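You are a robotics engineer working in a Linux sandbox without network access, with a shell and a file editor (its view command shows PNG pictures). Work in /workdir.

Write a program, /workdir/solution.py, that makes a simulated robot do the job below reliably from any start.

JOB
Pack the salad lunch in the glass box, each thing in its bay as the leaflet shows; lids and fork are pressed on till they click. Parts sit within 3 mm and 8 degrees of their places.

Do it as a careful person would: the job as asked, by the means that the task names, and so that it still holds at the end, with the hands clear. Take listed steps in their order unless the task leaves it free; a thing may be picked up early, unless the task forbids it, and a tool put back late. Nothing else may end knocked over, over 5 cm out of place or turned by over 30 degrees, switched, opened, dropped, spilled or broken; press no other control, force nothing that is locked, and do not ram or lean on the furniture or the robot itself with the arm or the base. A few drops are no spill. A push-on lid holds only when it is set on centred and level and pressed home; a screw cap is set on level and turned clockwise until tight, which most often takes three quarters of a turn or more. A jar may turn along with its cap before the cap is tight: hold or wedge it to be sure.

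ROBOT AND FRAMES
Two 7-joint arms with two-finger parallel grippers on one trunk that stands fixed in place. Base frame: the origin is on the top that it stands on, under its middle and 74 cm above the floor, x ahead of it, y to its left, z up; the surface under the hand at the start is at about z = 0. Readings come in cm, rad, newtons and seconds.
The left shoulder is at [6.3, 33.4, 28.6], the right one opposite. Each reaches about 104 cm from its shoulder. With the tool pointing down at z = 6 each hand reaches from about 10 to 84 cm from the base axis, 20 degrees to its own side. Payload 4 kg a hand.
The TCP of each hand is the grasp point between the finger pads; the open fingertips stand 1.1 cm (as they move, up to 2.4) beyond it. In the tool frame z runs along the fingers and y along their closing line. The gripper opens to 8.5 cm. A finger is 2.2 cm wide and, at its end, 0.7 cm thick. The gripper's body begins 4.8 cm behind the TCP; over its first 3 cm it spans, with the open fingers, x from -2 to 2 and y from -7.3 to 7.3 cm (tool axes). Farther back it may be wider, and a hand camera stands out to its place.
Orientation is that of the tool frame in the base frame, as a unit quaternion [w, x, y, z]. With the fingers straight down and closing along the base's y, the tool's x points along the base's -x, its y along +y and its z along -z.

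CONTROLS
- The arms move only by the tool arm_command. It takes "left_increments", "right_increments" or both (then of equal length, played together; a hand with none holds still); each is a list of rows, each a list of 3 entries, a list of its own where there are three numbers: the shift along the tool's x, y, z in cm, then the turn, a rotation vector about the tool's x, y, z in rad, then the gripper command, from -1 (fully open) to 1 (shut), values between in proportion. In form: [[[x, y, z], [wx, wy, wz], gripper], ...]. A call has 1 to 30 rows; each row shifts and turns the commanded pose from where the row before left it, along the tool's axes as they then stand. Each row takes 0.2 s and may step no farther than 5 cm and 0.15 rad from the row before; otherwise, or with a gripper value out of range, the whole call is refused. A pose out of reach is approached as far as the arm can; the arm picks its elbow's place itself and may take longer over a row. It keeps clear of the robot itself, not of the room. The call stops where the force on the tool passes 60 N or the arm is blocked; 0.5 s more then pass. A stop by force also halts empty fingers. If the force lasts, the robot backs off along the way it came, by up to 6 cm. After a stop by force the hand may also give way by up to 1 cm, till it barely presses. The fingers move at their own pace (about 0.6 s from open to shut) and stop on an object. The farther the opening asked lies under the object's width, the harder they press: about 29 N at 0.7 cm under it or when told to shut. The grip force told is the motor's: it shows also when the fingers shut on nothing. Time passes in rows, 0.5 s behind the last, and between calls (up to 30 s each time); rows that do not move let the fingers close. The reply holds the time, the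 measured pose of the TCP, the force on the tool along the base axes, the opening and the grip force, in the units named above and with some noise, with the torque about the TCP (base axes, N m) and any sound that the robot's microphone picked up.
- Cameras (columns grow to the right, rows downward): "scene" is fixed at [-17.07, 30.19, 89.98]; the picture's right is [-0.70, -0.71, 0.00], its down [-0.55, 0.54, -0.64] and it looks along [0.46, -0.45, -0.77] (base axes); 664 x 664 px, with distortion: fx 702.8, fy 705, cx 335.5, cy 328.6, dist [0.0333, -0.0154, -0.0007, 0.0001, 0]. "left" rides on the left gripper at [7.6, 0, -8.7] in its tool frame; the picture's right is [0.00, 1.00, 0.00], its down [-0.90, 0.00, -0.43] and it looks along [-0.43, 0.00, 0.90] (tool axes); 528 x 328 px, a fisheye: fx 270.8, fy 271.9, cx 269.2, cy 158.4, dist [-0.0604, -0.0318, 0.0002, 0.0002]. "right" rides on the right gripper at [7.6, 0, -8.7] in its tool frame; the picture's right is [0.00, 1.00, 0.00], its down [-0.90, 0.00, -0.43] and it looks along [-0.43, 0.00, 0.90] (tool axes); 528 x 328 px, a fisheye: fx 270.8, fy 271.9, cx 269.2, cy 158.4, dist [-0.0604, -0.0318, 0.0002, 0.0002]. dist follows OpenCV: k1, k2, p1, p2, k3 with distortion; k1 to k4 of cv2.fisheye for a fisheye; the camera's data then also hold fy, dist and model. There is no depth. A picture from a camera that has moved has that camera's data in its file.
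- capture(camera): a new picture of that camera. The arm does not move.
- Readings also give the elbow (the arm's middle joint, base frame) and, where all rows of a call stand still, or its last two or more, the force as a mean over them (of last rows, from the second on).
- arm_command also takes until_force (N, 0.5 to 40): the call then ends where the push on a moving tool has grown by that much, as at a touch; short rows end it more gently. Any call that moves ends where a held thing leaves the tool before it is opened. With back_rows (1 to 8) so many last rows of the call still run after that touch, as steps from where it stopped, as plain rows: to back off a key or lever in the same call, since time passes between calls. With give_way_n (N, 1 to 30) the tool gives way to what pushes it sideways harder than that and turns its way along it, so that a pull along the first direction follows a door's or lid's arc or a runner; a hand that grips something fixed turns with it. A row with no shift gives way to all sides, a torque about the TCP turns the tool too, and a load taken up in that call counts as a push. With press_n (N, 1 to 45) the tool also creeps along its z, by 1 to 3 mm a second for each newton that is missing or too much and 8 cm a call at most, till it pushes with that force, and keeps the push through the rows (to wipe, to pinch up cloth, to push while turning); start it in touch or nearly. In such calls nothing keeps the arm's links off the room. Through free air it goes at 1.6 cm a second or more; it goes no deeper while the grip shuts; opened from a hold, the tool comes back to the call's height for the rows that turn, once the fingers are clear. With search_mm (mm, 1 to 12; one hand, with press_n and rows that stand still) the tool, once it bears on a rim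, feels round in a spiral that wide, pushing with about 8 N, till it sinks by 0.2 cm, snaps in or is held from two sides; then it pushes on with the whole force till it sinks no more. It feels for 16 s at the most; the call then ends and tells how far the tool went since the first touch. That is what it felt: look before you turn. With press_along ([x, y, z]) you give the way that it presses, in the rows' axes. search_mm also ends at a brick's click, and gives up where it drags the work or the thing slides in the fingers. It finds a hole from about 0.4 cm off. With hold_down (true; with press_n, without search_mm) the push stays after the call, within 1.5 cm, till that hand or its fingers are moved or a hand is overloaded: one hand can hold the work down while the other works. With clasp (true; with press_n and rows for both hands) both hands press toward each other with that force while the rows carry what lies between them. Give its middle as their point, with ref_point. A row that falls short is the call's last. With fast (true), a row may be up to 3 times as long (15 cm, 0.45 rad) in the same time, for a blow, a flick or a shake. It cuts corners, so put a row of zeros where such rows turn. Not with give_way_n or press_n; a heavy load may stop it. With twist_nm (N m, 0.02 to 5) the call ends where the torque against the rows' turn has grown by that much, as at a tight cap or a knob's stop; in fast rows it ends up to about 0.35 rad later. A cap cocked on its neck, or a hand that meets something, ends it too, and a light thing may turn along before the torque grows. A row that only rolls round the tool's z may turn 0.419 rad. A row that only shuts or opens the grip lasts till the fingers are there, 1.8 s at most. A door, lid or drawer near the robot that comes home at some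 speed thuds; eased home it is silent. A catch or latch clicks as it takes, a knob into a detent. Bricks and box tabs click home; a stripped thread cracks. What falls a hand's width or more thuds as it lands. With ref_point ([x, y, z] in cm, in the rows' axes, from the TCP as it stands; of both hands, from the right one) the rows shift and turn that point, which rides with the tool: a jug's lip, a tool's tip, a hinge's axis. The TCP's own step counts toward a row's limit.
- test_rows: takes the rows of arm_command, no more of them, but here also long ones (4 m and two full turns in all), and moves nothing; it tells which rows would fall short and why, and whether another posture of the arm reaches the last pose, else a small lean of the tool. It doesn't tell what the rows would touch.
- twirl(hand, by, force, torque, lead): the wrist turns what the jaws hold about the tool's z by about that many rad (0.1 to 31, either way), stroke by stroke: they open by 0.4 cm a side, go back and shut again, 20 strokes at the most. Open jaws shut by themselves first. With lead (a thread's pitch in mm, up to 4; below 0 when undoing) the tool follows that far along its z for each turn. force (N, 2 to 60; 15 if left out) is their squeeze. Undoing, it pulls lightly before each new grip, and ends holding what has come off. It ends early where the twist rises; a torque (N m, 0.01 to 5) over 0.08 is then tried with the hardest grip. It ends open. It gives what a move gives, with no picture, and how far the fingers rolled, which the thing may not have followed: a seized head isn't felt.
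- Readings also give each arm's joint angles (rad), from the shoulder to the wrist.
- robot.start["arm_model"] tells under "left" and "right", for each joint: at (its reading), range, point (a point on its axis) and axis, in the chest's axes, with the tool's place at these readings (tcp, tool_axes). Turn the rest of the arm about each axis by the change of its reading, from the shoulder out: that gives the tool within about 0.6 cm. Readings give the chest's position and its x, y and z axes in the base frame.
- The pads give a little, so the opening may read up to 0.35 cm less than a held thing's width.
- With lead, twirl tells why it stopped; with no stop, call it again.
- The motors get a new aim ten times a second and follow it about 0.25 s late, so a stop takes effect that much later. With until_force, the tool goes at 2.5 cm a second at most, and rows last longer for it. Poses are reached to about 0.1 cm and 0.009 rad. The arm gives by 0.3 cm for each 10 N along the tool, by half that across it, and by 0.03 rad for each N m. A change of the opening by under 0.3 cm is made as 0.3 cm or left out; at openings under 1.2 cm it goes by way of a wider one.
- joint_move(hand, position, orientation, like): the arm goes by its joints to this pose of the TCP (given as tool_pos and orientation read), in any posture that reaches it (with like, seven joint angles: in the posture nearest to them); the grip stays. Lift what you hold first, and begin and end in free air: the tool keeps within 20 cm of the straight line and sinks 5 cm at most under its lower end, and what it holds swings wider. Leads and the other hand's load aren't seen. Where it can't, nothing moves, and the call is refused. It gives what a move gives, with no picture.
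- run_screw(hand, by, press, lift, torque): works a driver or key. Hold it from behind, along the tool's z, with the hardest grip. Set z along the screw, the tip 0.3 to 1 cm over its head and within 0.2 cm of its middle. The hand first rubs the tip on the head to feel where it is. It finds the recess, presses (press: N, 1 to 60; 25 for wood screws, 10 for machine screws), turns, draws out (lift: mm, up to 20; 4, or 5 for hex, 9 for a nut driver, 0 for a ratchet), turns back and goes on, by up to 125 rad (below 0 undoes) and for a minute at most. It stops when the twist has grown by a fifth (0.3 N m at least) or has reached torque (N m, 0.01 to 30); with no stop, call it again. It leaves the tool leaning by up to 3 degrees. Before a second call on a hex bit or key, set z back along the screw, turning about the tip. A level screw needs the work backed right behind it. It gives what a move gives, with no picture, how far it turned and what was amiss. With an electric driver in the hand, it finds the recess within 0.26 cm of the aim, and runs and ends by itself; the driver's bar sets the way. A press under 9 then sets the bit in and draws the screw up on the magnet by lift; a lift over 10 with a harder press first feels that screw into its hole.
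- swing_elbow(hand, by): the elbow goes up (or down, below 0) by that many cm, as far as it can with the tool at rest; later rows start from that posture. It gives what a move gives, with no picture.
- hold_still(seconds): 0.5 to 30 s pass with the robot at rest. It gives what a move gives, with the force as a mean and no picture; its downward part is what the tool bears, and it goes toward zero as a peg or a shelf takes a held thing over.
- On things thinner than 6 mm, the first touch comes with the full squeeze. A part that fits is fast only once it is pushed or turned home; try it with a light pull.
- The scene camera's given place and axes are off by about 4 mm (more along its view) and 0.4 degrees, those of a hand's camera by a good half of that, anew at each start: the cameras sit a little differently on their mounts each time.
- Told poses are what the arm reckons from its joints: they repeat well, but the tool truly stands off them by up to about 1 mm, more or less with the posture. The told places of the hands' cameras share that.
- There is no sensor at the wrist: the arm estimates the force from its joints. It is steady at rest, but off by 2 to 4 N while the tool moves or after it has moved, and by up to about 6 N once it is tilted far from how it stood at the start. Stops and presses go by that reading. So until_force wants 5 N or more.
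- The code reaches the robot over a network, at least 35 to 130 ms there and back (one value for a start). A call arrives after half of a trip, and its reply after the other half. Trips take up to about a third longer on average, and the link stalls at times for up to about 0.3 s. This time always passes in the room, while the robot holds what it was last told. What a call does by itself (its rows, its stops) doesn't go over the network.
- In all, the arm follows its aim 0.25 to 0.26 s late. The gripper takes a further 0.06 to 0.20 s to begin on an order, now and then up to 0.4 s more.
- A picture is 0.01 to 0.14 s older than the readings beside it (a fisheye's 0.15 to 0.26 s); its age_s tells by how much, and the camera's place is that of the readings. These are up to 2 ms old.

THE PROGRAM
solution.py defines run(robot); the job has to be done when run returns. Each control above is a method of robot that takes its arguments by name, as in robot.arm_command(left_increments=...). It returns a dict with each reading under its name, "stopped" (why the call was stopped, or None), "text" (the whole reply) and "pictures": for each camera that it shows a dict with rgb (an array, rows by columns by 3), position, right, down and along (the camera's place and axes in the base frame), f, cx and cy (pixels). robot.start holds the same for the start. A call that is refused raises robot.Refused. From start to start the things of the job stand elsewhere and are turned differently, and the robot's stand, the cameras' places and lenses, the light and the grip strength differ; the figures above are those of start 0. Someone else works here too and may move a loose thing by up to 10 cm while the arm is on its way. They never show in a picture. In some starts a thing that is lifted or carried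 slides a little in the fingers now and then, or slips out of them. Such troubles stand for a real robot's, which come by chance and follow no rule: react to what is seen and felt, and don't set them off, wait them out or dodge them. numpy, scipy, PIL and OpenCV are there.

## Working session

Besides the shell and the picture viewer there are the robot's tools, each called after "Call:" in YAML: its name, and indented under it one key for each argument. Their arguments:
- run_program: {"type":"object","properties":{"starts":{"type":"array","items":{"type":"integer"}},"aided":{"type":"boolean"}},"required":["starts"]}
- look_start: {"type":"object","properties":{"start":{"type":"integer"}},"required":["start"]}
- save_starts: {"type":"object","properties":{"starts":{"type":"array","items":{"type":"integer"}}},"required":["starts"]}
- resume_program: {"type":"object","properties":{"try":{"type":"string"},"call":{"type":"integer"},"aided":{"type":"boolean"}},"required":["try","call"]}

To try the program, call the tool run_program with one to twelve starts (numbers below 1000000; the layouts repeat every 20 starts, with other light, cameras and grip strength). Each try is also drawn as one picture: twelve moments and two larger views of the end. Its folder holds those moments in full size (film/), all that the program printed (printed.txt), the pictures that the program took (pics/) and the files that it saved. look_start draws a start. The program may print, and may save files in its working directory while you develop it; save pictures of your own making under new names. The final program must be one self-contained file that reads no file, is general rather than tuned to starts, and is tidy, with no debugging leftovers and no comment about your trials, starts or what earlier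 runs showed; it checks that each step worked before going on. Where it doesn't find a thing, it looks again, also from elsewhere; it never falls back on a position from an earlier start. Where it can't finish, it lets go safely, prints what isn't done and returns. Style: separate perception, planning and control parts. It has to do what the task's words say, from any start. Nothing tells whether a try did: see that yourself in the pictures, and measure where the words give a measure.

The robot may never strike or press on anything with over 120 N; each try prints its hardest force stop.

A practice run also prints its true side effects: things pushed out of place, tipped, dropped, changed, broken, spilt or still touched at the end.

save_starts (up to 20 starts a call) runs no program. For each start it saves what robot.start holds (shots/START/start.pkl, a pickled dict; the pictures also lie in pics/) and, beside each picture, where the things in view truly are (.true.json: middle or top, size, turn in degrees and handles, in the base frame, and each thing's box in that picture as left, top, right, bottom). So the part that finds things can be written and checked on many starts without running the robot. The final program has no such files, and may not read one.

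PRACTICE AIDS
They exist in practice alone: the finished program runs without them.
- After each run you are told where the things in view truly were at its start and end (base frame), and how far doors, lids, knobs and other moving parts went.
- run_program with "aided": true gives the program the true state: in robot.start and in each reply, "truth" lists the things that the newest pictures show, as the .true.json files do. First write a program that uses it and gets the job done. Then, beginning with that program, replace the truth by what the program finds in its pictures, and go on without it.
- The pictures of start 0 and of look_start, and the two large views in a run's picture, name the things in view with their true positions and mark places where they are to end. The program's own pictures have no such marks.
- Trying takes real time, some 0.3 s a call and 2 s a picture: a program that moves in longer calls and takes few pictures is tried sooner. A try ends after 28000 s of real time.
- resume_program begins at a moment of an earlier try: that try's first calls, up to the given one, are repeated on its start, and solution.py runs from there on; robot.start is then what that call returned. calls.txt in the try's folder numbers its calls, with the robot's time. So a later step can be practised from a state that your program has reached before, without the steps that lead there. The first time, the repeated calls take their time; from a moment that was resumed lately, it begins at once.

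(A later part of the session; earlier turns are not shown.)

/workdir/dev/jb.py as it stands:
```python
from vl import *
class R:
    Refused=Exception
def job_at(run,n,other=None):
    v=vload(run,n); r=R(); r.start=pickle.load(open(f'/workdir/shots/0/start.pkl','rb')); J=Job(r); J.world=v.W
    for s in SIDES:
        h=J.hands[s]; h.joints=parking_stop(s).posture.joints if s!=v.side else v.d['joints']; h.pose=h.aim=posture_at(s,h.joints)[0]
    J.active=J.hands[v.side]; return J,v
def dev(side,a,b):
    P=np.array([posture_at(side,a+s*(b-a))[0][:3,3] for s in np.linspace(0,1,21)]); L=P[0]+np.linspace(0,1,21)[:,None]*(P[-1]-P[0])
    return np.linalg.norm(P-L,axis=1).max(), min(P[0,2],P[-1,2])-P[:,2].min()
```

```bash
cd /workdir/dev; wc -l parts/*; cat parts/70_job.py
```

```text
   169 parts/10_geometry.py
   113 parts/12_robotmodel.py
   145 parts/14_things.py
   112 parts/20_views.py
   128 parts/22_fit.py
   250 parts/23_search.py
   153 parts/25_world.py
   143 parts/41_paths.py
   351 parts/43_grasps.py
   139 parts/60_hand.py
   501 parts/70_job.py
  2204 total


# =============================================================================================
# The job
# =============================================================================================

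SURVEYS = [((44, 22), (29, 22), (14, 22)), ((40, 40), (24, 42), (36, 2), (18, 6))]
PLACE_TOLERANCE, TURN_TOLERANCE = 0.2, 5.5 * DEG
NUDGES = [(0, 0), (0.18, 0), (-0.18, 0), (0, 0.18), (0, -0.18)]
ATTEMPTS = 16


class Job:
    def __init__(self, robot):
        self.hands = {side: Hand(robot, side) for side in SIDES}
        self.world, self.active, self.done, self.unsure = World(), self.hands["left"], [], False

    # ---- moving -----------------------------------------------------------------------------

    def other(self, hand):
        return self.hands[OTHER_SIDE[hand.side]]

    def side_costs(self, penalty):
        """What it costs to use each hand, with a penalty for changing hands and one for finding no way."""
        return {side: penalty * (hand is not self.active) + 2 * hand.balks for side, hand in self.hands.items()}

    def obstacles(self, hand):
        """What the hand has to keep clear of on its ways through the air."""
        other = self.other(hand)
        tall = [solid for solid in self.world.solids(hand.thing, other.thing) if solid.corners()[:, 2].max() > 7]
        unseen = LEAFLET_ZONE if self.world.one(LEAFLET).pose is None else []
        return CLUTTER + MAST + list(COLUMNS.values()) + tall + unseen + other.bulk()

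    def travel(self, hand, stop):
        stops = route(hand.side, hand.joints, stop, hand.points(), self.obstacles(hand))
        if stops is None:
            raise NoWay("there is no clear way for the arm")
        for each in stops:
            hand.jump(each)

    def park(self, hand):
        stop = parking_stop(hand.side)
        if math.dist(hand.pose[:3, 3], stop.tool[:3, 3]) > 1:
            self.travel(hand, stop)

    def take_turn(self, side):
        """The hand of this side, once the other one is out of the way."""
        self.park(self.hands[OTHER_SIDE[side]])
        self.active = self.hands[side]
        return self.active

    def rise(self, hand):
        """Straight up, till the hand and its load are above all that stands on the table."""
        missing = CARRYING_HEIGHT - transform(hand.pose, hand.points())[:, 2].min()
        if missing > 0.5:
            hand.slide(shifted(hand.aim, UP * missing))

    # ---- looking ----------------------------------------------------------------------------

    def survey(self, spots, height=50):
        """Views from high above, by both hands."""
        views = []
        for side in sorted(SIDES, key=lambda side: self.hands[side] is not self.active):
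            hand = self.take_turn(side)
            hand.set_opening(FULLY_OPEN)
            for x, y in spots:
                self.travel(hand, survey_stop(side, x, y * OUTWARD[side], height))
                views.append(hand.look())
        return views

    def look_round(self, hand, target, count, distance, slants, used=None):
        """Views of a point from several sides, other than those used so far."""
        used = [] if used is None else used
        for extra in (0, 4, 9):
            stops = viewpoints(hand.side, target, distance + extra, slants, hand.points(), self.obstacles(hand))
            if len(stops) > count:
                break
        views = []
        while stops and len(views) < count:
            used.append(next_azimuth(stops, used, hand.joints))
            with contextlib.suppress(NoWay):
                self.travel(hand, stops.pop(used[-1]))
                views.append(hand.look())
        if len(views) < count:
            raise NoWay("the hand cannot look at that place")
        return views

    def find(self, things, views):
        """Search the views, and then new ones from elsewhere, till these things are all found."""
        for spots in (None, SURVEYS[1], SURVEYS[0]):
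            views = views + self.survey(spots, 42) if spots else views
            things = [thing for thing in things if not (views and self.world.search(thing, views))]
            if not things:
                break
        return things

    def get_ready(self):
        """Find everything, and learn from the box how the cameras sit on the hands."""
        world = self.world
        self.take_turn(min(SIDES, key=lambda side: self.hands[side].pose[1, 3] * OUTWARD[side]))
        views = self.survey(SURVEYS[0])
        for hand in self.hands.values():
            hand.camera.balance([view for view in views if view.camera is hand.camera])
        if world.box in self.find([world.one(LEAFLET), world.one(BOX_LID), world.box], views):
            raise Trouble("the box is not to be found")
        if world.box.pose[1, 0] > 0:
            world.box.pose = world.box.pose @ level(0, 0, 0, math.pi)
        for side in sorted(SIDES, key=lambda side: self.hands[side] is not self.active):
            views += self.calibrate(self.take_turn(side))
        self.find([thing for thing in world.things if thing is not world.box], views)
        world.rails = [DIVIDER_RAIL.placed(thing.pose) for thing in world.known() if thing.kind in DIVIDERS]

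    def calibrate(self, hand):
        box = self.world.box
        for _ in range(3):
            views = self.look_round(hand, box.middle - UP * 1.5, 5, 27, (24, 34, 14))
            found = calibrate(hand.camera, box.pose, views, self.world.covers(box))
            if found.score > 0.6:
                self.world.put(box, found.pose)
                return views
            hand.camera.offset[:] = 0
            self.find([box], views[-2:])
        raise Trouble("the box cannot be measured")

    def looker(self, thing, preferred):
        """The hand with which to look at a thing."""
        def cost(side):
            return self.hands[side].balks, max(reach_to(side, thing.middle), HANDY), side != preferred
        return self.take_turn(min(SIDES, key=cost))

    def locate(self, hand, thing):
        """Measure a thing closely, and make sure that its neighbours are still where they were."""
        world, used = self.world, []
        hand.set_opening(FULLY_OPEN)
        distance = 20 + 0.3 * thing.kind.size[0]
        slants = (14, 24, 34) if world.in_box(thing) else (24, 34, 14)
        views = self.look_round(hand, thing.middle, 2, distance, slants, used)
        agreed = world.measure(thing, views)
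        if agreed and tilt_of(thing.pose) > 8 * DEG or not agreed and world.measure(thing, views[-1:]):
            views = views[-1 - agreed:] + self.look_round(hand, thing.middle, 2, distance + 2, (34, 24, 14), used)
            agreed = world.measure(thing, views)
        if not agreed:
            self.find_anew(thing, views[-1:])
            raise Trouble(f"the {thing.kind.name} is not where it was")
        self.check_neighbours(thing, views)

    def find_anew(self, thing, views):
        """Search for a thing that is not where it seemed to be, and do not be misled there twice."""
        seemed, thing.handled = thing.middle, False
        if self.find([thing], views):
            thing.pose = None
        elif math.dist(seemed, thing.middle) < 1:
            thing.mistakes.append(seemed)

    def check_neighbours(self, thing, views):
        world = self.world
        loose = [other for other in world.known(thing) if not other.packed and other.kind is not LEAFLET
                 and math.dist(other.middle, thing.middle) < 25]
        gone = [other for other in loose if not world.follow(other, views)]
        self.find(gone, views)

    # ---- handling ---------------------------------------------------------------------------

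    def pick(self, hand, thing, move):
        """Take the thing, after a last look from just above it."""
        site, kind = move.pick, thing.kind
        hand.set_opening(site.opening)
        self.travel(hand, site.high)
        if not hand.feel(site.near, 1.0):
            raise Trouble("the fingers met something above the thing")
        spread = STILL * (2, 2, 1, 1, 1, 1.5)
        seen = refit(kind, thing.pose, [hand.look()], self.world.covers(thing), spread, (9, 6, 4, 3, 2))
        if seen.count > WELL_SEEN and seen.score < POOR_FIT:
            raise Trouble(f"the {kind.name} has moved")
        if seen.score > GOOD_FIT:
            thing.pose = seen.pose
        tool = thing.pose @ move.grasp.tool
        flat = kind in DIVIDERS and gap(transform(tool, finger_points(move.grasp.width)), 0.0, self.world.floors()) < 0.4
        hand.slide(shifted(tool, site.near[:3, 3] - site.tool[:3, 3]))
        if not hand.feel(tool, 0.3, 0.45 if flat else 0.25):
            raise Trouble(f"the fingers met something beside the {kind.name}")
        if flat:
            hand.slide(shifted(tool, 0.25 * UP))
            hand.set_opening(move.grasp.width + 0.5)
            hand.touch_down()
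        if not hand.close_on(thing, move.grasp):
            hand.set_opening(site.opening)
            raise Trouble(f"the fingers missed the {kind.name}")
        hand.slide(site.near, 0.6)
        hand.slide(site.high.tool, 1.2)

    def hand_over(self, giver, meeting):
        """Pass the held thing to the other hand in the air. Returns that hand."""
        taker, thing, grasp = self.other(giver), giver.thing, meeting.grasp
        self.travel(giver, meeting.giver)
        thing.pose = giver.pose @ giver.held
        taker.set_opening(grasp.width + TAKING_SPARE)
        self.travel(taker, meeting.taker)
        leaver, width = taker, grasp.width
        try:
            if not (taker.feel(thing.pose @ grasp.tool, 0.7) and taker.close_on(thing, grasp)):
                raise Trouble(f"the {thing.kind.name} did not pass from hand to hand")
            giver.thing, leaver, width, self.active = None, giver, giver.width, taker
        finally:
            leaver.set_opening(width + TAKING_SPARE)
            leaver.slide(leaver.aim @ frame(-STAND_OFF * UP), 1.0)
        return self.take_turn(taker.side)

    def check_hold(self, hand):
        """Make sure that the hand still holds its thing. Returns whether the box is where it was."""
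        thing, view = hand.thing, hand.look()
        if not hand.holds():
            raise Trouble(f"the {thing.kind.name} has slipped out")
        thing.pose = hand.pose @ hand.held
        return self.world.follow(self.world.one(BOX_LID) if thing.kind is FORK else self.world.box, [view])

    def set_down(self, hand, move, goals, place):
        """Bring the held thing to a goal. With a place, the goals follow what holds that place."""
        thing, site, goal = hand.thing, move.drop, move.goal
        for _ in range(3):
            self.travel(hand, site.high)
            hand.slide(site.near, 1.0)
            before = self.goal_of(place, thing) if place else np.eye(4)
            if self.check_hold(hand):
                goal = (self.goal_of(place, thing) if place else np.eye(4)) @ inverse(before) @ goal
                if self.lower(hand, goal, site, place is not None):
                    return
                self.rise(hand)
            else:
                self.rise(hand)
                self.relocate_box(hand)
            grasp = Grasp(inverse(hand.held), hand.width)
            goals = alike_poses(thing.kind, self.goal_of(place, thing)) if place else goals
            site, goal = Planner(self.world, thing).best_drop(hand.side, grasp, goals)
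            if site is None:
                break
        raise Trouble(f"the {thing.kind.name} does not go into its place")

    def lower(self, hand, goal, site, final):
        """Lower the held thing onto its goal, press it home if it clicks there, and let go.

        A thing that has slid down in the fingers meets its support early; soft ones slide back.
        A pot lid is left lying on its pot, since pressing it in the grip would drag the pot aside.
        """
        thing = hand.thing
        tool, clicks = goal @ inverse(hand.held), hand.clicks
        seating = final and thing.kind in CLICKING and not thing.clicked
        pressing = seating and thing.kind is not POT_LID
        hand.slide(shifted(tool, UP * (site.near[2, 3] - site.tool[2, 3])))
        if final and thing.kind is SHORT_DIVIDER:
            inward = 0.2 * unit((self.world.box.middle - goal[:3, 3]) * (1, 1, 0))
            hand.slide(shifted(tool, UP * 7.0 + inward))
            if not (hand.feel(shifted(tool, UP * 5.3 + inward), 0.2) and hand.feel(shifted(tool, UP * 5.0), 0.1)):
                return False
        early = 0.55 if seating else 1.6
        for nudge in NUDGES if final and thing.kind not in SOFT else NUDGES[:1]:
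            aim = shifted(tool, goal[:3, :2] @ nudge)
            if any(nudge):
                hand.slide(shifted(aim, UP * (hand.pose[2, 3] - tool[2, 3] + 0.5)))
            if hand.feel(shifted(aim, UP * early), 0.3, 0.05):
                break
        else:
            return False
        hand.feel(shifted(aim, UP * (0.03 if thing.kind in SOFT else -0.6)), 0.1, 0.75)
        if pressing and hand.pose[2, 3] < aim[2, 3] - 0.4:
            return False
        if pressing and hand.clicks == clicks:
            hand.press_down((10, 15, 19, 23, 27), 0.25)
        thing.pose, thing.handled, thing.presses = goal, True, 0
        self.let_go(hand, site.opening)
        thing.clicked |= seating and hand.clicks > clicks
        return True

    def let_go(self, hand, opening):
        hand.thing = None
        hand.set_opening(opening)
        self.lift_off(hand)

    def lift_off(self, hand):
        hand.slide(shifted(hand.aim, UP * 4), 0.8)
        self.rise(hand)

    def relocate_box(self, hand):
        box = self.world.box
        for _ in range(2):
            views = self.look_round(hand, box.middle, 2, 30, (14, 24))
            hand.thing.pose = hand.pose @ hand.held
            if self.world.measure(box, views):
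                return
            self.world.search(box, views)
        raise Trouble("the box is not where it was")

    def press_home(self, thing):
        """Press on the middle of a thing with the shut fingertips till it clicks."""
        planner, costs = Planner(self.world, thing), self.side_costs(0.3)
        sites = {side: site for side in SIDES if (site := planner.pressing_site(side))}
        if not sites:
            raise Trouble(f"the fingers cannot get at the {thing.kind.name}")
        hand = self.take_turn(min(sites, key=lambda side: sites[side].cost + costs[side]))
        thing.presses, thing.handled = thing.presses + 1, False
        self.point_at(hand, sites[hand.side], -0.7, 0.85 if thing.kind is POT_LID else 1.2)
        thing.clicked = hand.press_down((15, 22, 29, 36), 0.5)
        self.lift_off(hand)

    def push(self, thing, failures):
        """Shift a loose thing to where the fingers have room for it. Returns whether there is a way to."""
        push = None if thing.clicked else Planner(self.world, thing, failures).best_push()
        if push is None:
            return False
        hand, tool, thing.misses = self.take_turn(push.side), push.site.tool, 0
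        failures.append(tool)
        self.point_at(hand, push.site, 0.25, 0.2)
        if gap(transform(tool, finger_points(0)), 0.0, self.world.floors()) < 0.2:
            hand.touch_down()
            hand.slide(shifted(hand.aim, 0.08 * UP))
        start, way = hand.aim, unit(push.shift)
        hand.slide(shifted(start, push.shift + 0.5 * way), 0.4, TOUCH)
        gone = (hand.pose - start)[:3, 3] @ way
        thing.pose, thing.handled = shifted(thing.pose, way * max(gone - 0.5, 0)), False
        hand.slide(shifted(hand.aim, 0.2 * UP - way * min(gone, 0.4)))
        self.lift_off(hand)
        return True

    def point_at(self, hand, site, height, slack):
        """Bring the shut fingertips down to a height over a site, or to a touch within the slack."""
        hand.set_opening(0)
        self.travel(hand, site.high)
        if not (hand.feel(site.near, 1.0) and hand.feel(shifted(site.tool, UP * height), 0.1, slack)):
            raise Trouble("the fingertips met something on their way down")

    def carry(self, thing, move, goals, place, failures):
        """Make a move. It is the last one for the thing if it ends at one of the goals."""
        hand, thing.origin = self.take_turn(move.side), thing.pose
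        failures.append(move.pick.tool)
        thing.misses += 1
        self.pick(hand, thing, move)
        failures.pop()
        thing.misses = 0
        if move.meeting:
            hand = self.hand_over(hand, move.meeting)
        final = any(move.goal is goal for goal in goals)
        self.set_down(hand, move, goals if final else [move.goal], place if final else None)

    def put_aside(self, hand):
        """Leave the held thing where it came from, or at a free spot, or else right below."""
        thing, grasp = hand.thing, Grasp(inverse(hand.held), hand.width)
        planner = Planner(self.world, thing)
        for goals in ([thing.origin], planner.resting_poses(np.eye(3)), planner.resting_poses(thing.origin[:3, :3])):
            site, goal = planner.best_drop(hand.side, grasp, goals)
            if site and route(hand.side, hand.joints, site.high, hand.points(), self.obstacles(hand)):
                self.travel(hand, site.high)
                hand.slide(site.near, 1.0)
                if self.lower(hand, goal, site, False):
                    return
                break
        hand.feel(shifted(hand.aim, -UP * transform(hand.pose, hand.points())[:, 2].min()), 0.4)
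        thing.pose = hand.pose @ hand.held
        self.let_go(hand, hand.width + 1.2)

    def recover(self):
        """After trouble: come up clear of the things, and empty the hand or look for what it lost."""
        hand, thing = self.active, self.active.thing
        if thing and not hand.holds():
            x, y, _ = transform(hand.pose @ hand.held, thing.kind.middle)
            hand.thing, thing.pose, thing.handled, thing.mistakes = None, None, False, []
            thing.dropped, self.unsure = True, self.unsure or self.world.box.outside(x, y) < 8
            hand.set_opening(hand.width + 0.7)
            self.rise(hand)
            hand.set_opening(FULLY_OPEN)
            self.find([thing], self.look_round(self.take_turn(hand.side), np.array([x, y, 2]), 3, 32, (14, 24, 34)))
        self.rise(hand)
        if hand.thing:
            self.put_aside(self.take_turn(hand.side))

    # ---- the steps --------------------------------------------------------------------------

    def goal_of(self, place, thing=None):
        """Where a place is now. A pot lid that has clicked on takes its pot to the pot's own place."""
        if thing and thing.clicked and place.holder in POTS:
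            return self.goal_of(next(step for step in LEAFLET_STEPS if step.kind is place.holder)) @ place.pose
        return self.world.one(place.holder).pose @ place.pose

    def sits(self, thing, place):
        """Whether the thing was last seen at its place. A pot lid that lies level near by is on its pot."""
        kind, goal = thing.kind, self.goal_of(place, thing)
        off = transform(inverse(goal), thing.middle) - kind.middle
        turns = [np.linalg.norm(difference(pose, thing.pose)[3:]) for pose in alike_poses(kind, goal)]
        turn = min(turns) if kind.period else tilt_of(thing.pose)
        slack = 3 if thing.clicked and kind is not POT_LID else 1
        reach = 1.0 if kind is POT_LID and not thing.clicked else slack * PLACE_TOLERANCE
        return np.linalg.norm(off[:2]) < reach and abs(off[2]) < slack * 0.35 and turn < slack * TURN_TOLERANCE

    def choose(self, place):
        """Of the things of its kind that are still loose, the one to put at a place."""
        things = [thing for thing in self.world.things if thing.kind is place.kind and not thing.packed]
        return min(things, key=lambda thing: math.dist(thing.middle, self.world.box.middle)
                   if thing.pose is not None else math.inf)

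    def advance(self, thing, place, failures):
        """Look at the thing and do the next thing that it needs. Returns True if it needs nothing."""
        if thing.pose is None and self.find([thing], []):
            raise Trouble(f"the {thing.kind.name} is not to be found")
        if self.unsure and not self.world.in_box(thing):
            self.inspect()

        def plan(penalty):
            astray = thing.kind is POT_LID and not thing.clicked and self.world.in_box(thing)
            goals = [] if astray else alike_poses(thing.kind, self.goal_of(place, thing))
            return Planner(self.world, thing, failures).next_move(goals, self.side_costs(penalty)), goals

        near_place = math.dist(thing.pose[:3, 3], self.goal_of(place)[:3, 3]) < 1
        rough = None if near_place else plan(0.1)[0]
        self.locate(self.looker(thing, rough.side if rough else self.active.side), thing)
        if self.sits(thing, place):
            if thing.kind not in CLICKING or thing.clicked:
                return True
            if thing.presses < 2:
                self.press_home(thing)
                return False
            if thing.kind is FORK:
                # Its two faces look alike, but it clicks in only with the right one up.
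                thing.pose = FORK.turned(thing.pose, about_x(math.pi))
        move, goals = plan(0.7)
        self.unsure |= not goals
        if thing.dropped and thing.misses >= 2 and self.push(thing, failures):
            return False
        if move:
            self.carry(thing, move, goals, place, failures)
        elif not (self.make_room(thing, goals) or self.push(thing, failures)):
            raise Trouble(f"the {thing.kind.name} cannot be gripped where it is")
        return False

    def make_room(self, thing, goals):
        """Move a loose neighbour to a free spot if it keeps the fingers from the thing."""
        world, costs = self.world, dict.fromkeys(SIDES, 0)
        for other in sorted(world.known(thing), key=lambda other: other.outside(*thing.middle[:2])):
            if other.packed or other.kind in FIXTURES + DIVIDERS or other.outside(*thing.middle[:2]) > 11:
                continue
            if Planner(world, thing, without=other).next_move(goals, costs):
                self.locate(self.looker(other, self.active.side), other)
                planner = Planner(world, other)
                if move := planner.best_move(other.pose, planner.resting_poses(np.eye(3)), costs):
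                    self.carry(other, move, [], None, [])
                    return True
        return False

    def pack(self, thing, place):
        failures, last_trouble = [], f"the {thing.kind.name} does not stay at its place"
        thing.packed = False
        for hand in self.hands.values():
            hand.balks = 0
        for _ in range(ATTEMPTS):
            try:
                self.recover()
                if self.advance(thing, place, failures):
                    thing.packed = True
                    if thing.kind is BOX_LID and thing.pose[:3, 0] @ self.world.box.pose[:3, 0] < 0:
                        thing.pose = thing.pose @ level(0, 0, 0, math.pi)
                    return
            except Trouble as trouble:
                last_trouble = trouble
                self.active.balks += isinstance(trouble, NoWay)
                print(f"Trying again, since {trouble}.")
        raise Trouble(str(last_trouble))

    def inspect(self):
        """Something has gone astray at the open box: see again to the food and the pots in it."""
        self.unsure = False
        covered = [place.holder for _, place in self.done if place.kind is POT_LID]
        if not self.world.one(BOX_LID).packed:
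            for thing, place in self.done:
                if thing.kind not in DIVIDERS + tuple(covered):
                    self.pack(thing, place)

    def run(self):
        try:
            self.get_ready()
            for place in LEAFLET_STEPS:
                thing = self.choose(place)
                self.pack(thing, place)
                self.done.append((thing, place))
            print("The lunch is packed.")
        except Trouble as trouble:
            missing = ", ".join(place.kind.name for place in LEAFLET_STEPS[len(self.done):])
            print(f"Giving up, since {trouble}. Not packed: {missing}.")
        self.withdraw()

    def withdraw(self):
        """Let go of all, and take the hands clear."""
        for hand in (self.active, self.other(self.active)):
            try:
                self.rise(hand)
                if hand.thing and hand.holds():
                    self.put_aside(hand)
                self.park(hand)
            except Trouble as trouble:
                print(f"The {hand.side} hand stays where it is, since {trouble}.")


def run(robot):
    Job(robot).run()
```

```bash
cd /workdir/dev; cat parts/43_grasps.py; cat t26.py
```

```text
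# =============================================================================================
# Planning: where to grip a thing and where to set it down
# =============================================================================================

CARRYING_HEIGHT = 11.0
ACROSS, ALONG, ANY_WAY = (0, 180), (-90, 90), range(0, 360, 15)

# For a thing in one of the stances, the pads meet it at a height over its middle and at a spot on
# its x axis, and the fingertips pass that point by a depth. The hand turns about the upright, leans
# about its closing line, and rolls out of square where it has to.
Grip = namedtuple("Grip", "cost width turns height depths leans spots stances rolls",
                  defaults=[(0,), UPRIGHT, (0,)])
POT_GRIPS = [Grip(0, 4.28, ANY_WAY, 0.7, (1.1, 0.9, 0.6), (0, 10, 20, 30, 44, 56, 70, 86)),
             Grip(0.3, 4.2, ANY_WAY, 0.0, (0.9, 0.3), (0, 20), stances=UPSIDE_DOWN)]
EDGE_GRIP = Grip(0.3, 4.8, ACROSS, 0.0, (0.45, 0.15, 0.0), (0, 15, 30), (0, -1.4, 1.4, -2.8, 2.8, -4.0, 4.0),
                 ON_FACE, (0, 12, 24, 36))
GRIPS = {
    LONG_DIVIDER: [Grip(0, 1.1, ACROSS, 1.6, (1.7, 1.0), (0, 10, 20)),
                   Grip(0.3, 0.3, ACROSS, 1.6, (1.7, 1.0), (0, 10, 20), (-2.0, 2.0, -4.0, 4.0, -5.2, 5.2, -5.9, 5.9),
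                        UPRIGHT + UPSIDE_DOWN),
                   EDGE_GRIP._replace(spots=EDGE_GRIP.spots + (-5.5, 5.5))],
    SHORT_DIVIDER: [Grip(0, 0.3, ACROSS, 1.6, (1.7, 1.0), (0, 10, 20), (0, -1.4, 1.4, -2.8, 2.8, -4.2, 4.2)), EDGE_GRIP],
    LETTUCE: [Grip(0, 5.45, ALONG, 1.2, (1.5, 1.1, 0.8, 0.5), (0, 10, 20, 30)),
              Grip(0.3, 4.95, ACROSS, 1.1, (1.6, 1.0), (0, 15, 30)),
              Grip(0.3, 5.45, ALONG, 1.2, (1.5, 0.8), (0, 20, 45), stances=ON_FACE + UPSIDE_DOWN),
              Grip(0.3, 4.95, ACROSS, 1.2, (1.5, 0.8), (0, 20, 45), stances=ON_END + UPSIDE_DOWN),
              Grip(0.6, 3.8, ACROSS, 1.2, (1.5, 0.8), (0, 20), stances=ON_FACE),
              Grip(0.6, 3.8, ALONG, 1.2, (1.5, 0.8), (0, 20), stances=ON_END)],
    EGG: [Grip(0, 5.49, ALONG, 0.9, (0.7, 0.5, 0.35), (0, 10, 20, 30)),
          Grip(0.3, 4.3, ACROSS, 0.9, (1.1, 0.8, 0.5), (0, 15, 30)),
          Grip(0.3, 4.3, ACROSS, -0.9, (0.5, 0.2), (0, 15), stances=UPSIDE_DOWN),
          Grip(0.6, 5.49, ALONG, -0.9, (0.5, 0.2), (0, 15), stances=UPSIDE_DOWN)],
    DRESSING: POT_GRIPS,
    BACON: POT_GRIPS,
    POT_LID: [Grip(0, 4.93, ANY_WAY, 0.35, (0.7, 0.5, 0.3, 0.15), (0, 8, 16, 24, 32)),
              Grip(0.3, 4.93, ANY_WAY, 0.35, (0.7, 0.4), (0, 16), stances=UPSIDE_DOWN)],
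    BOX_LID: [Grip(0, 2.4, ACROSS, 0.45, (0.62, 0.45, 0.3), (0, 8, 16))],
    FORK: [Grip(0, 1.4, ACROSS, 0.25, (0.53, 0.38, 0.22), (0, 8, 16, 24), (-0.8,)),
           Grip(0.3, 1.4, ACROSS, 0.25, (0.53, 0.38, 0.22), (0, 8, 16, 24), (-2.0, 1.5, -4.5), UPRIGHT + UPSIDE_DOWN),
           Grip(0.3, 1.4, ACROSS, 0.25, (0.0,), (32, 40), (-0.8, 1.5))],
}

# A grasp is the tool's pose in the thing's frame. A site is where the hand takes or leaves a thing:
# it comes from high above to a pose near by, and from there straight to the tool pose. In a move
# with a meeting, the other hand takes the thing over in the air and sets it down. In a push, the
# shut fingers shift a thing along the table.
Grasp = namedtuple("Grasp", "tool width cost square", defaults=[0.0, True])
Site = namedtuple("Site", "tool near high opening cost")
Meeting = namedtuple("Meeting", "giver taker grasp")
Move = namedtuple("Move", "side grasp pick drop goal meeting", defaults=[None])
Push = namedtuple("Push", "side site shift")
STAND_OFF, TAKING_SPARE = 7.0, 2.0
GREATEST_LEAN, CAPPING_LEAN = 63 * DEG, 10 * DEG


def both_ways(angles):
    return sorted({sign * angle * DEG for angle in angles for sign in (-1, 1)})


@functools.lru_cache(maxsize=None)
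def grasps(kind):
    found = []
    for grip in GRIPS[kind]:
        for stance, turn, lean, roll, depth, spot in itertools.product(
                grip.stances, grip.turns, both_ways(grip.leans), both_ways(grip.rolls), grip.depths, grip.spots):
            axes = stance.T @ about_z(turn * DEG) @ about_x(roll) @ tool_axes(0, lean)
            width, slant = grip.width * math.cos(roll), abs(math.sin(roll))
            point = kind.middle + (spot, 0, 0) + grip.height * stance[2]
            tcp = point + (depth + slant * grip.width / 2 - tip_reach(width)) * axes[:, 2]
            cost = grip.cost + abs(lean) / (35 * DEG) + grip.depths[0] - depth + 0.4 * abs(spot) + 3 * slant
            found.append(Grasp(frame(tcp, axes), width, cost, roll == 0))
    return sorted(found, key=lambda grasp: grasp.cost)


def alike_poses(kind, pose):
    """The poses in which a thing is the same as in this one."""
    turns = ANY_WAY if not kind.period else (0,) if kind in (LETTUCE, EGG, FORK) else (0, 180)
    return [pose @ level(0, 0, 0, turn * DEG) for turn in turns]


@functools.lru_cache(maxsize=None)
def swept_hand(width):
    """Balls (x, y, z, radius) that cover a hand as it comes up to a thing and shuts on it."""
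    fingers = np.vstack([finger_points(width)[::2], finger_points(width + TAKING_SPARE)[::2]])
    balls = np.vstack([np.c_[fingers, np.zeros(len(fingers))], HAND_BALLS])
    return np.vstack([balls, balls[::3] - (0, 0, 3, 0)])


def hands_apart(first, second):
    """Whether two hands can hold a thing at the same time."""
    a, b = swept_hand(first.width), swept_hand(second.width)
    distances = cdist(transform(first.tool, a[:, :3]), transform(second.tool, b[:, :3]))
    return (distances - a[:, 3:] * 1.2 - b[:, 3] * 1.2).min() > 0.5


class Planner:
    """Plans how to move one thing among the others, with the idle arm parked."""

    def __init__(self, world, thing, failures=(), without=None):
        self.world, self.thing, self.kind, self.failures = world, thing, thing.kind, failures
        self.solids = world.solids(thing, without) + MAST + list(COLUMNS.values())
        self.floors, self.sites = world.floors(), {}
        tall = [solid for solid in self.solids if solid.corners()[:, 2].max() > CARRYING_HEIGHT]
        self.tall = {side: tall + arm_solids(other, parking_stop(other).posture.joints)[:4]
                     for side, other in OTHER_SIDE.items()}

    def site(self, side, pose, grasp, taking):
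        """The site for a hand that takes or leaves the thing at a pose, or None if there is none."""
        tool = pose @ grasp.tool
        key = (side, taking, grasp.width, tuple(np.rint(tool[:3].ravel() * 500)))
        if key not in self.sites:
            self.sites[key] = self.fit_hand(side, pose, tool, grasp.width, taking)
        return self.sites[key]

    def fit_hand(self, side, pose, tool, width, taking):
        way = unit(UP - tool[2, 1] * tool[:3, 1])
        capping = self.kind is POT_LID and not taking and self.world.box.outside(*pose[:2, 3]) < 0
        if way[2] < 0.7 or -tool[2, 2] < math.cos(CAPPING_LEAN if capping else GREATEST_LEAN):
            return None
        corners = transform(pose, self.kind.hull)
        solids = nearby(self.solids, tool[:3, 3], 24)
        if taking:
            rise = corners[:, 2].max() + 1.2 - transform(tool, finger_points(width))[:, 2].min()
        else:
            close = nearby(solids, transform(pose, self.kind.middle), 5.0)
            tops = [solid.corners()[:, 2].max() for solid in close]
            rise = min(max(tops, default=0), CARRYING_HEIGHT - 2) + 1.0 - corners[:, 2].min()
        near = shifted(tool, way * max(rise, 1.5) / way[2])
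        high = shifted(near, UP * max(CARRYING_HEIGHT - corners[:, 2].min() - max(rise, 1.5), 1.0))
        arm = self.fit_arm(side, tool, high)
        if arm is None:
            return None
        own = [solid.placed(pose) for solid in self.kind.solids]
        if min(hand_gap(each, solids + own + self.floors) for each in (tool, near)) < 0.15:
            return None
        least = 1.5 * abs(tool[2, 1]) - 0.05 if self.kind in DIVIDERS else -0.05 if has_fallen(pose) else 0.08
        if gap(transform(tool, finger_points(width)), 0.0, self.floors) < least:
            return None
        fingers = self.fit_fingers(tool, way, width, taking, nearby(solids, tool[:3, 3], 10), own)
        if fingers is None:
            return None
        failed = sum(abs(difference(tool, other)).max() < 0.3 for other in self.failures)
        return Site(tool, near, Stop(high, arm[0]), fingers[0], arm[1] + fingers[1] + failed)

    def fit_arm(self, side, tool, high):
        """A posture over the site from which the arm can go straight down, and its cost."""
        for swivel in SWIVELS:
            low, raised = solve_posture(side, tool, swivel), solve_posture(side, high, swivel)
            if not (low and raised) or abs(low.joints - raised.joints).max() > 1.0:
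                continue
            tall = self.tall[side]
            if min(arm_gap(side, low, tall), arm_gap(side, raised, tall), hand_gap(high, tall)) > SWING_MARGIN / 2:
                return raised, max(low.strain, raised.strain) + 0.03 * max(reach_to(side, tool[:3, 3]) - HANDY, 0)
        return None

    def fit_fingers(self, tool, way, width, taking, solids, own):
        """The opening with which the fingers best pass the thing and its neighbours, and its cost."""
        best, spares = None, (2.0, 1.4, 0.9, 0.6) if taking else (0.7, 0.5)
        shut = transform(tool, finger_points(width))
        for spare in spares:
            opening = max(width + spare, 1.5)
            points = transform(tool, finger_points(opening))
            if min(gap(points, 0.0, self.floors), gap(points, 0.0, own)) < 0.06:
                continue
            swept = np.vstack([shut] + [points + way * rise for rise in (0, 1.5, 4)])
            room = gap(swept, 0.0, solids)
            cost = 2 * max(0.7 - room, 0) + (0.6 if taking else 1.0) * (spares[0] - spare)
            if room > 0.03 and (best is None or cost < best[1]):
                best = opening, cost
        return best

    def best_drop(self, side, grasp, goals):
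        """The cheapest site at which the hand can leave the thing at one of the goals, and that goal."""
        drops = [(self.site(side, goal, grasp, False), goal) for goal in goals]
        return min((each for each in drops if each[0]), key=lambda each: each[0].cost, default=(None, None))

    def best_move(self, pose, goals, side_costs):
        best, least = None, math.inf
        for grasp in grasps(self.kind):
            for side, side_cost in side_costs.items():
                cost = grasp.cost + side_cost
                pick = self.site(side, pose, grasp, True) if cost < least else None
                if pick and cost + pick.cost < least:
                    drop, goal = self.best_drop(side, grasp, goals)
                    if drop and cost + pick.cost + drop.cost < least:
                        best, least = Move(side, grasp, pick, drop, goal), cost + pick.cost + drop.cost
        return best

    def meeting(self, side, first, second):
        """Stops at which the hand of this side holds the thing out, and the other is about to take it."""
        other, (a, b) = OTHER_SIDE[side], (first.tool[:3, 2], second.tool[:3, 2])
        apart = unit(a - b)
        together = unit(a + b) if np.linalg.norm(a + b) > 0.1 else unit(np.cross(first.tool[:3, 1], apart))
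        own = np.c_[together, apart, np.cross(together, apart)]
        solids, best, least = CLUTTER + nearby(self.solids, np.array([34, 0, 30]), 45), None, math.inf
        for x, y, z, angle in itertools.product((30, 36, 24), (0, -10, 10), (19, 25, 31), range(0, 360, 30)):
            toward, across = about_y(angle * DEG) @ -UP, np.array([0, -OUTWARD[side], 0])
            pose = frame((x, y, z), np.c_[toward, across, np.cross(toward, across)] @ own.T) @ frame(-self.kind.middle)
            cost = 0.05 * z + 0.02 * abs(y)
            tools = pose @ first.tool, pose @ second.tool, pose @ second.tool @ frame(-STAND_OFF * UP)
            ways = [postures(*each) for each in zip((side, other, other), tools)] if cost < least else [[]]
            if not all(ways) or abs(ways[1][0].joints - ways[2][0].joints).max() > 0.8:
                continue
            giver, taker, waiting = (each[0] for each in ways)
            cost += giver.strain + taker.strain + waiting.strain
            if cost < least and min(clearances(arm, posture.joints, finger_points(4), solids).min() for arm, posture
                                    in ((side, giver), (other, taker), (other, waiting))) > SWING_MARGIN + 0.5:
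                best, least = Meeting(Stop(tools[0], giver), Stop(tools[2], waiting), second), cost
        return best

    def best_handover(self, pose, goals):
        """A move in which one hand picks the thing up and the other one sets it down."""
        pairs, square = [], [grasp for grasp in grasps(self.kind) if grasp.square]
        for side in SIDES:
            picks = ((grasp, site) for grasp in square if (site := self.site(side, pose, grasp, True)))
            drops = ((grasp, *drop) for grasp in square if (drop := self.best_drop(OTHER_SIDE[side], grasp, goals))[0])
            picks = list(itertools.islice(picks, 48))
            for (second, drop, goal), (first, pick) in itertools.product(itertools.islice(drops, 48 * bool(picks)), picks):
                cost = first.cost + pick.cost + 1.5 * second.cost + drop.cost
                pairs.append((cost, second, Move(side, first, pick, drop, goal)))
        fitting = (pair for pair in sorted(pairs, key=lambda pair: pair[0]) if hands_apart(pair[2].grasp, pair[1]))
        for _, second, move in itertools.islice(fitting, 12):
            if meeting := self.meeting(move.side, move.grasp, second):
                return move._replace(meeting=meeting)
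        return None

    def resting_poses(self, axes, count=2):
        """Poses, like these axes but for a turn, at a few handy, level spots with room all round."""
        grid = np.stack(np.meshgrid(np.arange(0, 60.0), np.arange(-64, 65.0), 1.5, indexing="ij"), -1)[:, :, 0]
        room = np.min([solid.distance(grid + UP * rise) for solid in self.solids for rise in (-1, 1, 5)], 0)
        edges = [block(*board.kind.size[:2], -9, 19).placed(board.pose) for board in self.world.boards()]
        rim = np.min([abs(edge.distance(grid)) for edge in edges], 0, initial=9)
        merit = np.where((room > 1.5) & (rim > 1.0), np.minimum(room, 7) + np.minimum(rim, 2), -math.inf)
        spots = np.array([(x, y) for x in range(14, 46, 2) for y in range(-46, 48, 2)])
        turns = [about_z(turn * DEG) @ axes for turn in range(0, 360, 30)]
        body = np.array(list(itertools.product(np.linspace(-0.5, 0.5, 9), repeat=3))) * self.kind.size
        footprints = [np.unique(np.rint(body @ turn[:2].T).astype(int), axis=0) + spots[:, None] for turn in turns]
        merits = np.array([merit[cells[..., 0], cells[..., 1] + 64].min(1) for cells in footprints])
        ways = cdist(spots, [self.thing.middle[:2]])[:, 0]
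        reaches = cdist(spots, [shoulder[:2] for shoulder in SHOULDERS.values()])
        awkward = np.maximum(0.5 * (28 - reaches), 0.2 * (reaches - HANDY)).clip(0).sum(1)
        ranks = np.median(np.maximum(merits, 0), 0) + merits.max(0) - awkward - np.where(ways < 4, 9, 0.1 * ways)
        poses = []
        while count and ranks.max() > -math.inf:
            index, count = ranks.argmax(), count - 1
            (x, y), ranks = spots[index], np.where(cdist(spots, spots[index][None])[:, 0] < 10, -math.inf, ranks)
            poses += [self.kind.resting(x, y, self.world.floor_at(x, y), turn)
                      for turn, each in zip(turns, merits[:, index]) if each > 0]
        return poses

    def next_move(self, goals, side_costs):
        """A move to one of the goals, or else to a free spot at which the thing is easier to grip."""
        pose = self.thing.pose
        move = self.best_move(pose, goals, side_costs)
        if move:
            return move
        as_it_lies = self.resting_poses(pose[:3, :3])
        if self.kind in DIVIDERS:
            return self.best_handover(pose, goals) or self.best_move(pose, as_it_lies, side_costs)
        upright = self.resting_poses(np.eye(3))
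        move = self.best_move(pose, upright, side_costs)
        if move or not has_fallen(pose):
            return move
        promising = [each for each in as_it_lies[::2] if self.best_move(each, upright, side_costs)]
        return (self.best_move(pose, promising, side_costs) or self.best_handover(pose, upright)
                or self.best_move(pose, as_it_lies, side_costs))

    def pressing_site(self, side):
        """A site at which the shut fingers stand on the middle of the thing."""
        own, heights = self.thing.solids(), np.arange(0, 5, 0.05)
        top = self.thing.middle + UP * next(
            (each for each in heights if gap(self.thing.middle + oval_outline(2.2, 2.2, each), 0.0, own) > 0), 5)
        solids, sites = nearby(self.solids, top, 24), []
        for turn, lean in itertools.product(ANY_WAY, both_ways((0, 8, 16, 32))):
            axes = tool_axes(yaw_of(self.thing.pose) + turn * DEG, lean)
            tool = frame(top + 0.2 * UP - axes @ (1.1 * np.sign(lean), 0, tip_reach(0)), axes)
            high, fingers = shifted(tool, UP * (CARRYING_HEIGHT + 1 - top[2])), transform(tool, finger_points(0))
            arm, room = self.fit_arm(side, tool, high), min(gap(fingers, 0.0, solids), hand_gap(tool, solids))
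            if arm and room > 0.15 and gap(fingers, 0.0, own) > 0.1:
                cost = arm[1] + abs(lean) / (16 * DEG) - 2 * min(room, 1.0) + 0.2 * abs(math.sin(turn * DEG))
                sites.append(Site(tool, shifted(tool, UP), Stop(high, arm[0]), 0.0, cost))
        return min(sites, key=lambda site: site.cost, default=None)

    def body(self, shrink):
        """Points all through the thing, but for a rim as thick as given."""
        ticks = [np.linspace(-half, half, int(2.5 * half) + 2) for half in np.maximum(self.kind.size / 2 - shrink, 0)]
        points = transform(self.thing.pose, np.array(list(itertools.product(*ticks))) + self.kind.middle)
        return points[::len(points) // 400 + 1]

    def clear_shifts(self):
        """For each way along the table, the free shift that brings the thing to most room, and its merit."""
        body, middle, found = self.body(0.4), self.thing.middle, []
        bottom, boards = body[:, 2].min(), [board.solids()[0] for board in self.world.boards()]
        solids = [solid for solid in nearby(self.solids + boards, middle, 24)
                  if solid.corners()[:, 2].max() > bottom + 0.3]
        flat = body * (1, 1, 0) + UP * (bottom + 0.3)
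        for turn in range(0, 360, 10):
            shifts = np.arange(0, 12, 0.25)[:, None] * about_z(yaw_of(self.thing.pose) + turn * DEG)[:, 0]
            gaps, rooms = (np.min([solid.distance(points + shifts[:, None]) for solid in solids + MAST], 0)
                           for points in (body, flat))
            free = np.cumsum((gaps[:, gaps[0] > 0.1] < 0.05).any(1)) == 0
            merits = []
            for shift, room in list(zip(shifts[free], np.minimum(rooms[free], 3.0)))[6::2]:
                floors = {self.world.floor_at(*(point + shift)[:2]) for point in flat[::len(flat) // 8 + 1]}
                reach = min(reach_to(side, middle + shift) for side in SIDES)
                cost = 0.04 * np.linalg.norm(shift) + 0.1 * max(26 - reach, reach - 42, 0) + 0.7 * len(floors)
                merits.append((room.mean() + 0.5 * room.min() - cost, shift))
            found += sorted(merits, key=lambda each: -each[0])[:1]
        return sorted(found, key=lambda each: -each[0])

    def starts_behind(self, way):
        """Tool poses, with their costs, from which the shut fingers meet the thing when they go that way."""
        own, body, middle, across = self.thing.solids(), self.body(0.0), self.thing.middle, np.cross(UP, way)
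        backs = np.arange(11, 0, -0.2)[:, None] * way
        for aside, floor, rise in itertools.product((0, -1.2, 1.2), (0.0, BOARD_TOP), (0.1, 0.7, 1.15)):
            met = body[abs((body - middle) @ across - aside) < 0.6, 2] > floor + rise + (0.35 if rise > 0.1 else 0.1)
            if not met.any() or floor + rise < body[:, 2].min() - 1.2:
                continue
            for turn, lean in itertools.product(range(0, 360, 90), both_ways((0, 16, 32))):
                axes = tool_axes(math.atan2(way[1], way[0]) + turn * DEG, lean)
                fingers = finger_points(0) @ axes.T
                tips = fingers[fingers[:, 2] < fingers[:, 2].min() + 0.05].mean(0)
                places = middle * (1, 1, 0) + (floor + rise) * UP + aside * across - tips - backs
                gaps = np.min([solid.distance(fingers[::2] + places[:, None]).min(1) for solid in own], 0)
                cost = abs(lean) + floor + rise + 0.5 * abs(aside)
                yield frame(places[max(np.argmax(gaps < 0.4) - 1, 0)], axes), cost

    def pushing_site(self, side, shift):
        """A site just behind the thing from which the shut fingers can push it by a shift."""
        solids, own = nearby(self.solids, self.thing.middle, 30), self.thing.solids()
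        for tool, cost in sorted(self.starts_behind(unit(shift)), key=lambda start: start[1]):
            path = [shifted(tool, UP * rise) for rise in (1, 2, 4)]
            path += [shifted(tool, share * (shift + 0.5 * unit(shift))) for share in np.linspace(0, 1, 7)]
            swept = np.array([transform(each, finger_points(0)) for each in path])
            if gap(swept, 0.0, self.floors) < 0.05 or gap(swept, 0.0, solids) < 0.1 or gap(swept[:3], 0.0, own) < 0.2:
                continue
            high = shifted(tool, UP * (CARRYING_HEIGHT + 3.5 - tool[2, 3]))
            arm = self.fit_arm(side, path[-1], tool) and self.fit_arm(side, tool, high)
            failed = any(math.dist(tool[:3, 3], other[:3, 3]) < 1 for other in self.failures)
            if arm and not failed and min(hand_gap(each, solids + self.floors) for each in path) > 0.3:
                return Site(tool, shifted(tool, UP), Stop(high, arm[0]), 0.0, cost + arm[1])
        return None

    def best_push(self):
        """The best of the clear shifts that a hand can give the thing, or None."""
        sides = sorted(SIDES, key=lambda side: abs(reach_to(side, self.thing.middle) - 36))
        pushes = ((site.cost - 2 * merit, Push(side, site, shift)) for side in sides
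                  for merit, shift in self.clear_shifts() if (site := self.pushing_site(side, shift)))
        return min(itertools.islice(pushes, 10), key=lambda each: each[0], default=(0, None))[1]
from jb import *
J,v=job_at('029_start34',84); W=J.world
th=[t for t in W.known() if t.kind is POT_LID and t.middle[0]<10][0]; print(th.middle,tilt_of(th.pose))
[t for t in W.known() if t.kind is POT_LID and t.middle[0]>10][0].packed=True
goals=alike_poses(POT_LID,J.goal_of(LEAFLET_STEPS[8]))
for c in (dict(left=0,right=.1),dict(left=2,right=0)):
    m=Planner(W,th).next_move(goals,c); print(m and (m.side,m.pick.tool[:3,2],m.goal[:3,3],m.grasp.cost,m.pick.cost,m.pick.high.posture.joints))
for side in SIDES:
    h=J.hands[side]; o=J.other(h); o.joints=parking_stop(o.side).posture.joints; o.pose=parking_stop(o.side).tool; h.joints=parking_stop(side).posture.joints
    for extra in (0,4,9):
        S=viewpoints(side,th.middle,21.5+extra,(24,34,14),h.points(),J.obstacles(h)); print(side,extra,len(S))
        for a,s in list(S.items())[:6]: print('   ',round(a/DEG),s.tool[:3,3],s.posture.joints,clearances(side,s.posture.joints,h.points(),MAST).min().round(1),route(side,h.joints,s,h.points(),J.obstacles(h)) is not None)
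        if len(S)>2: break
```

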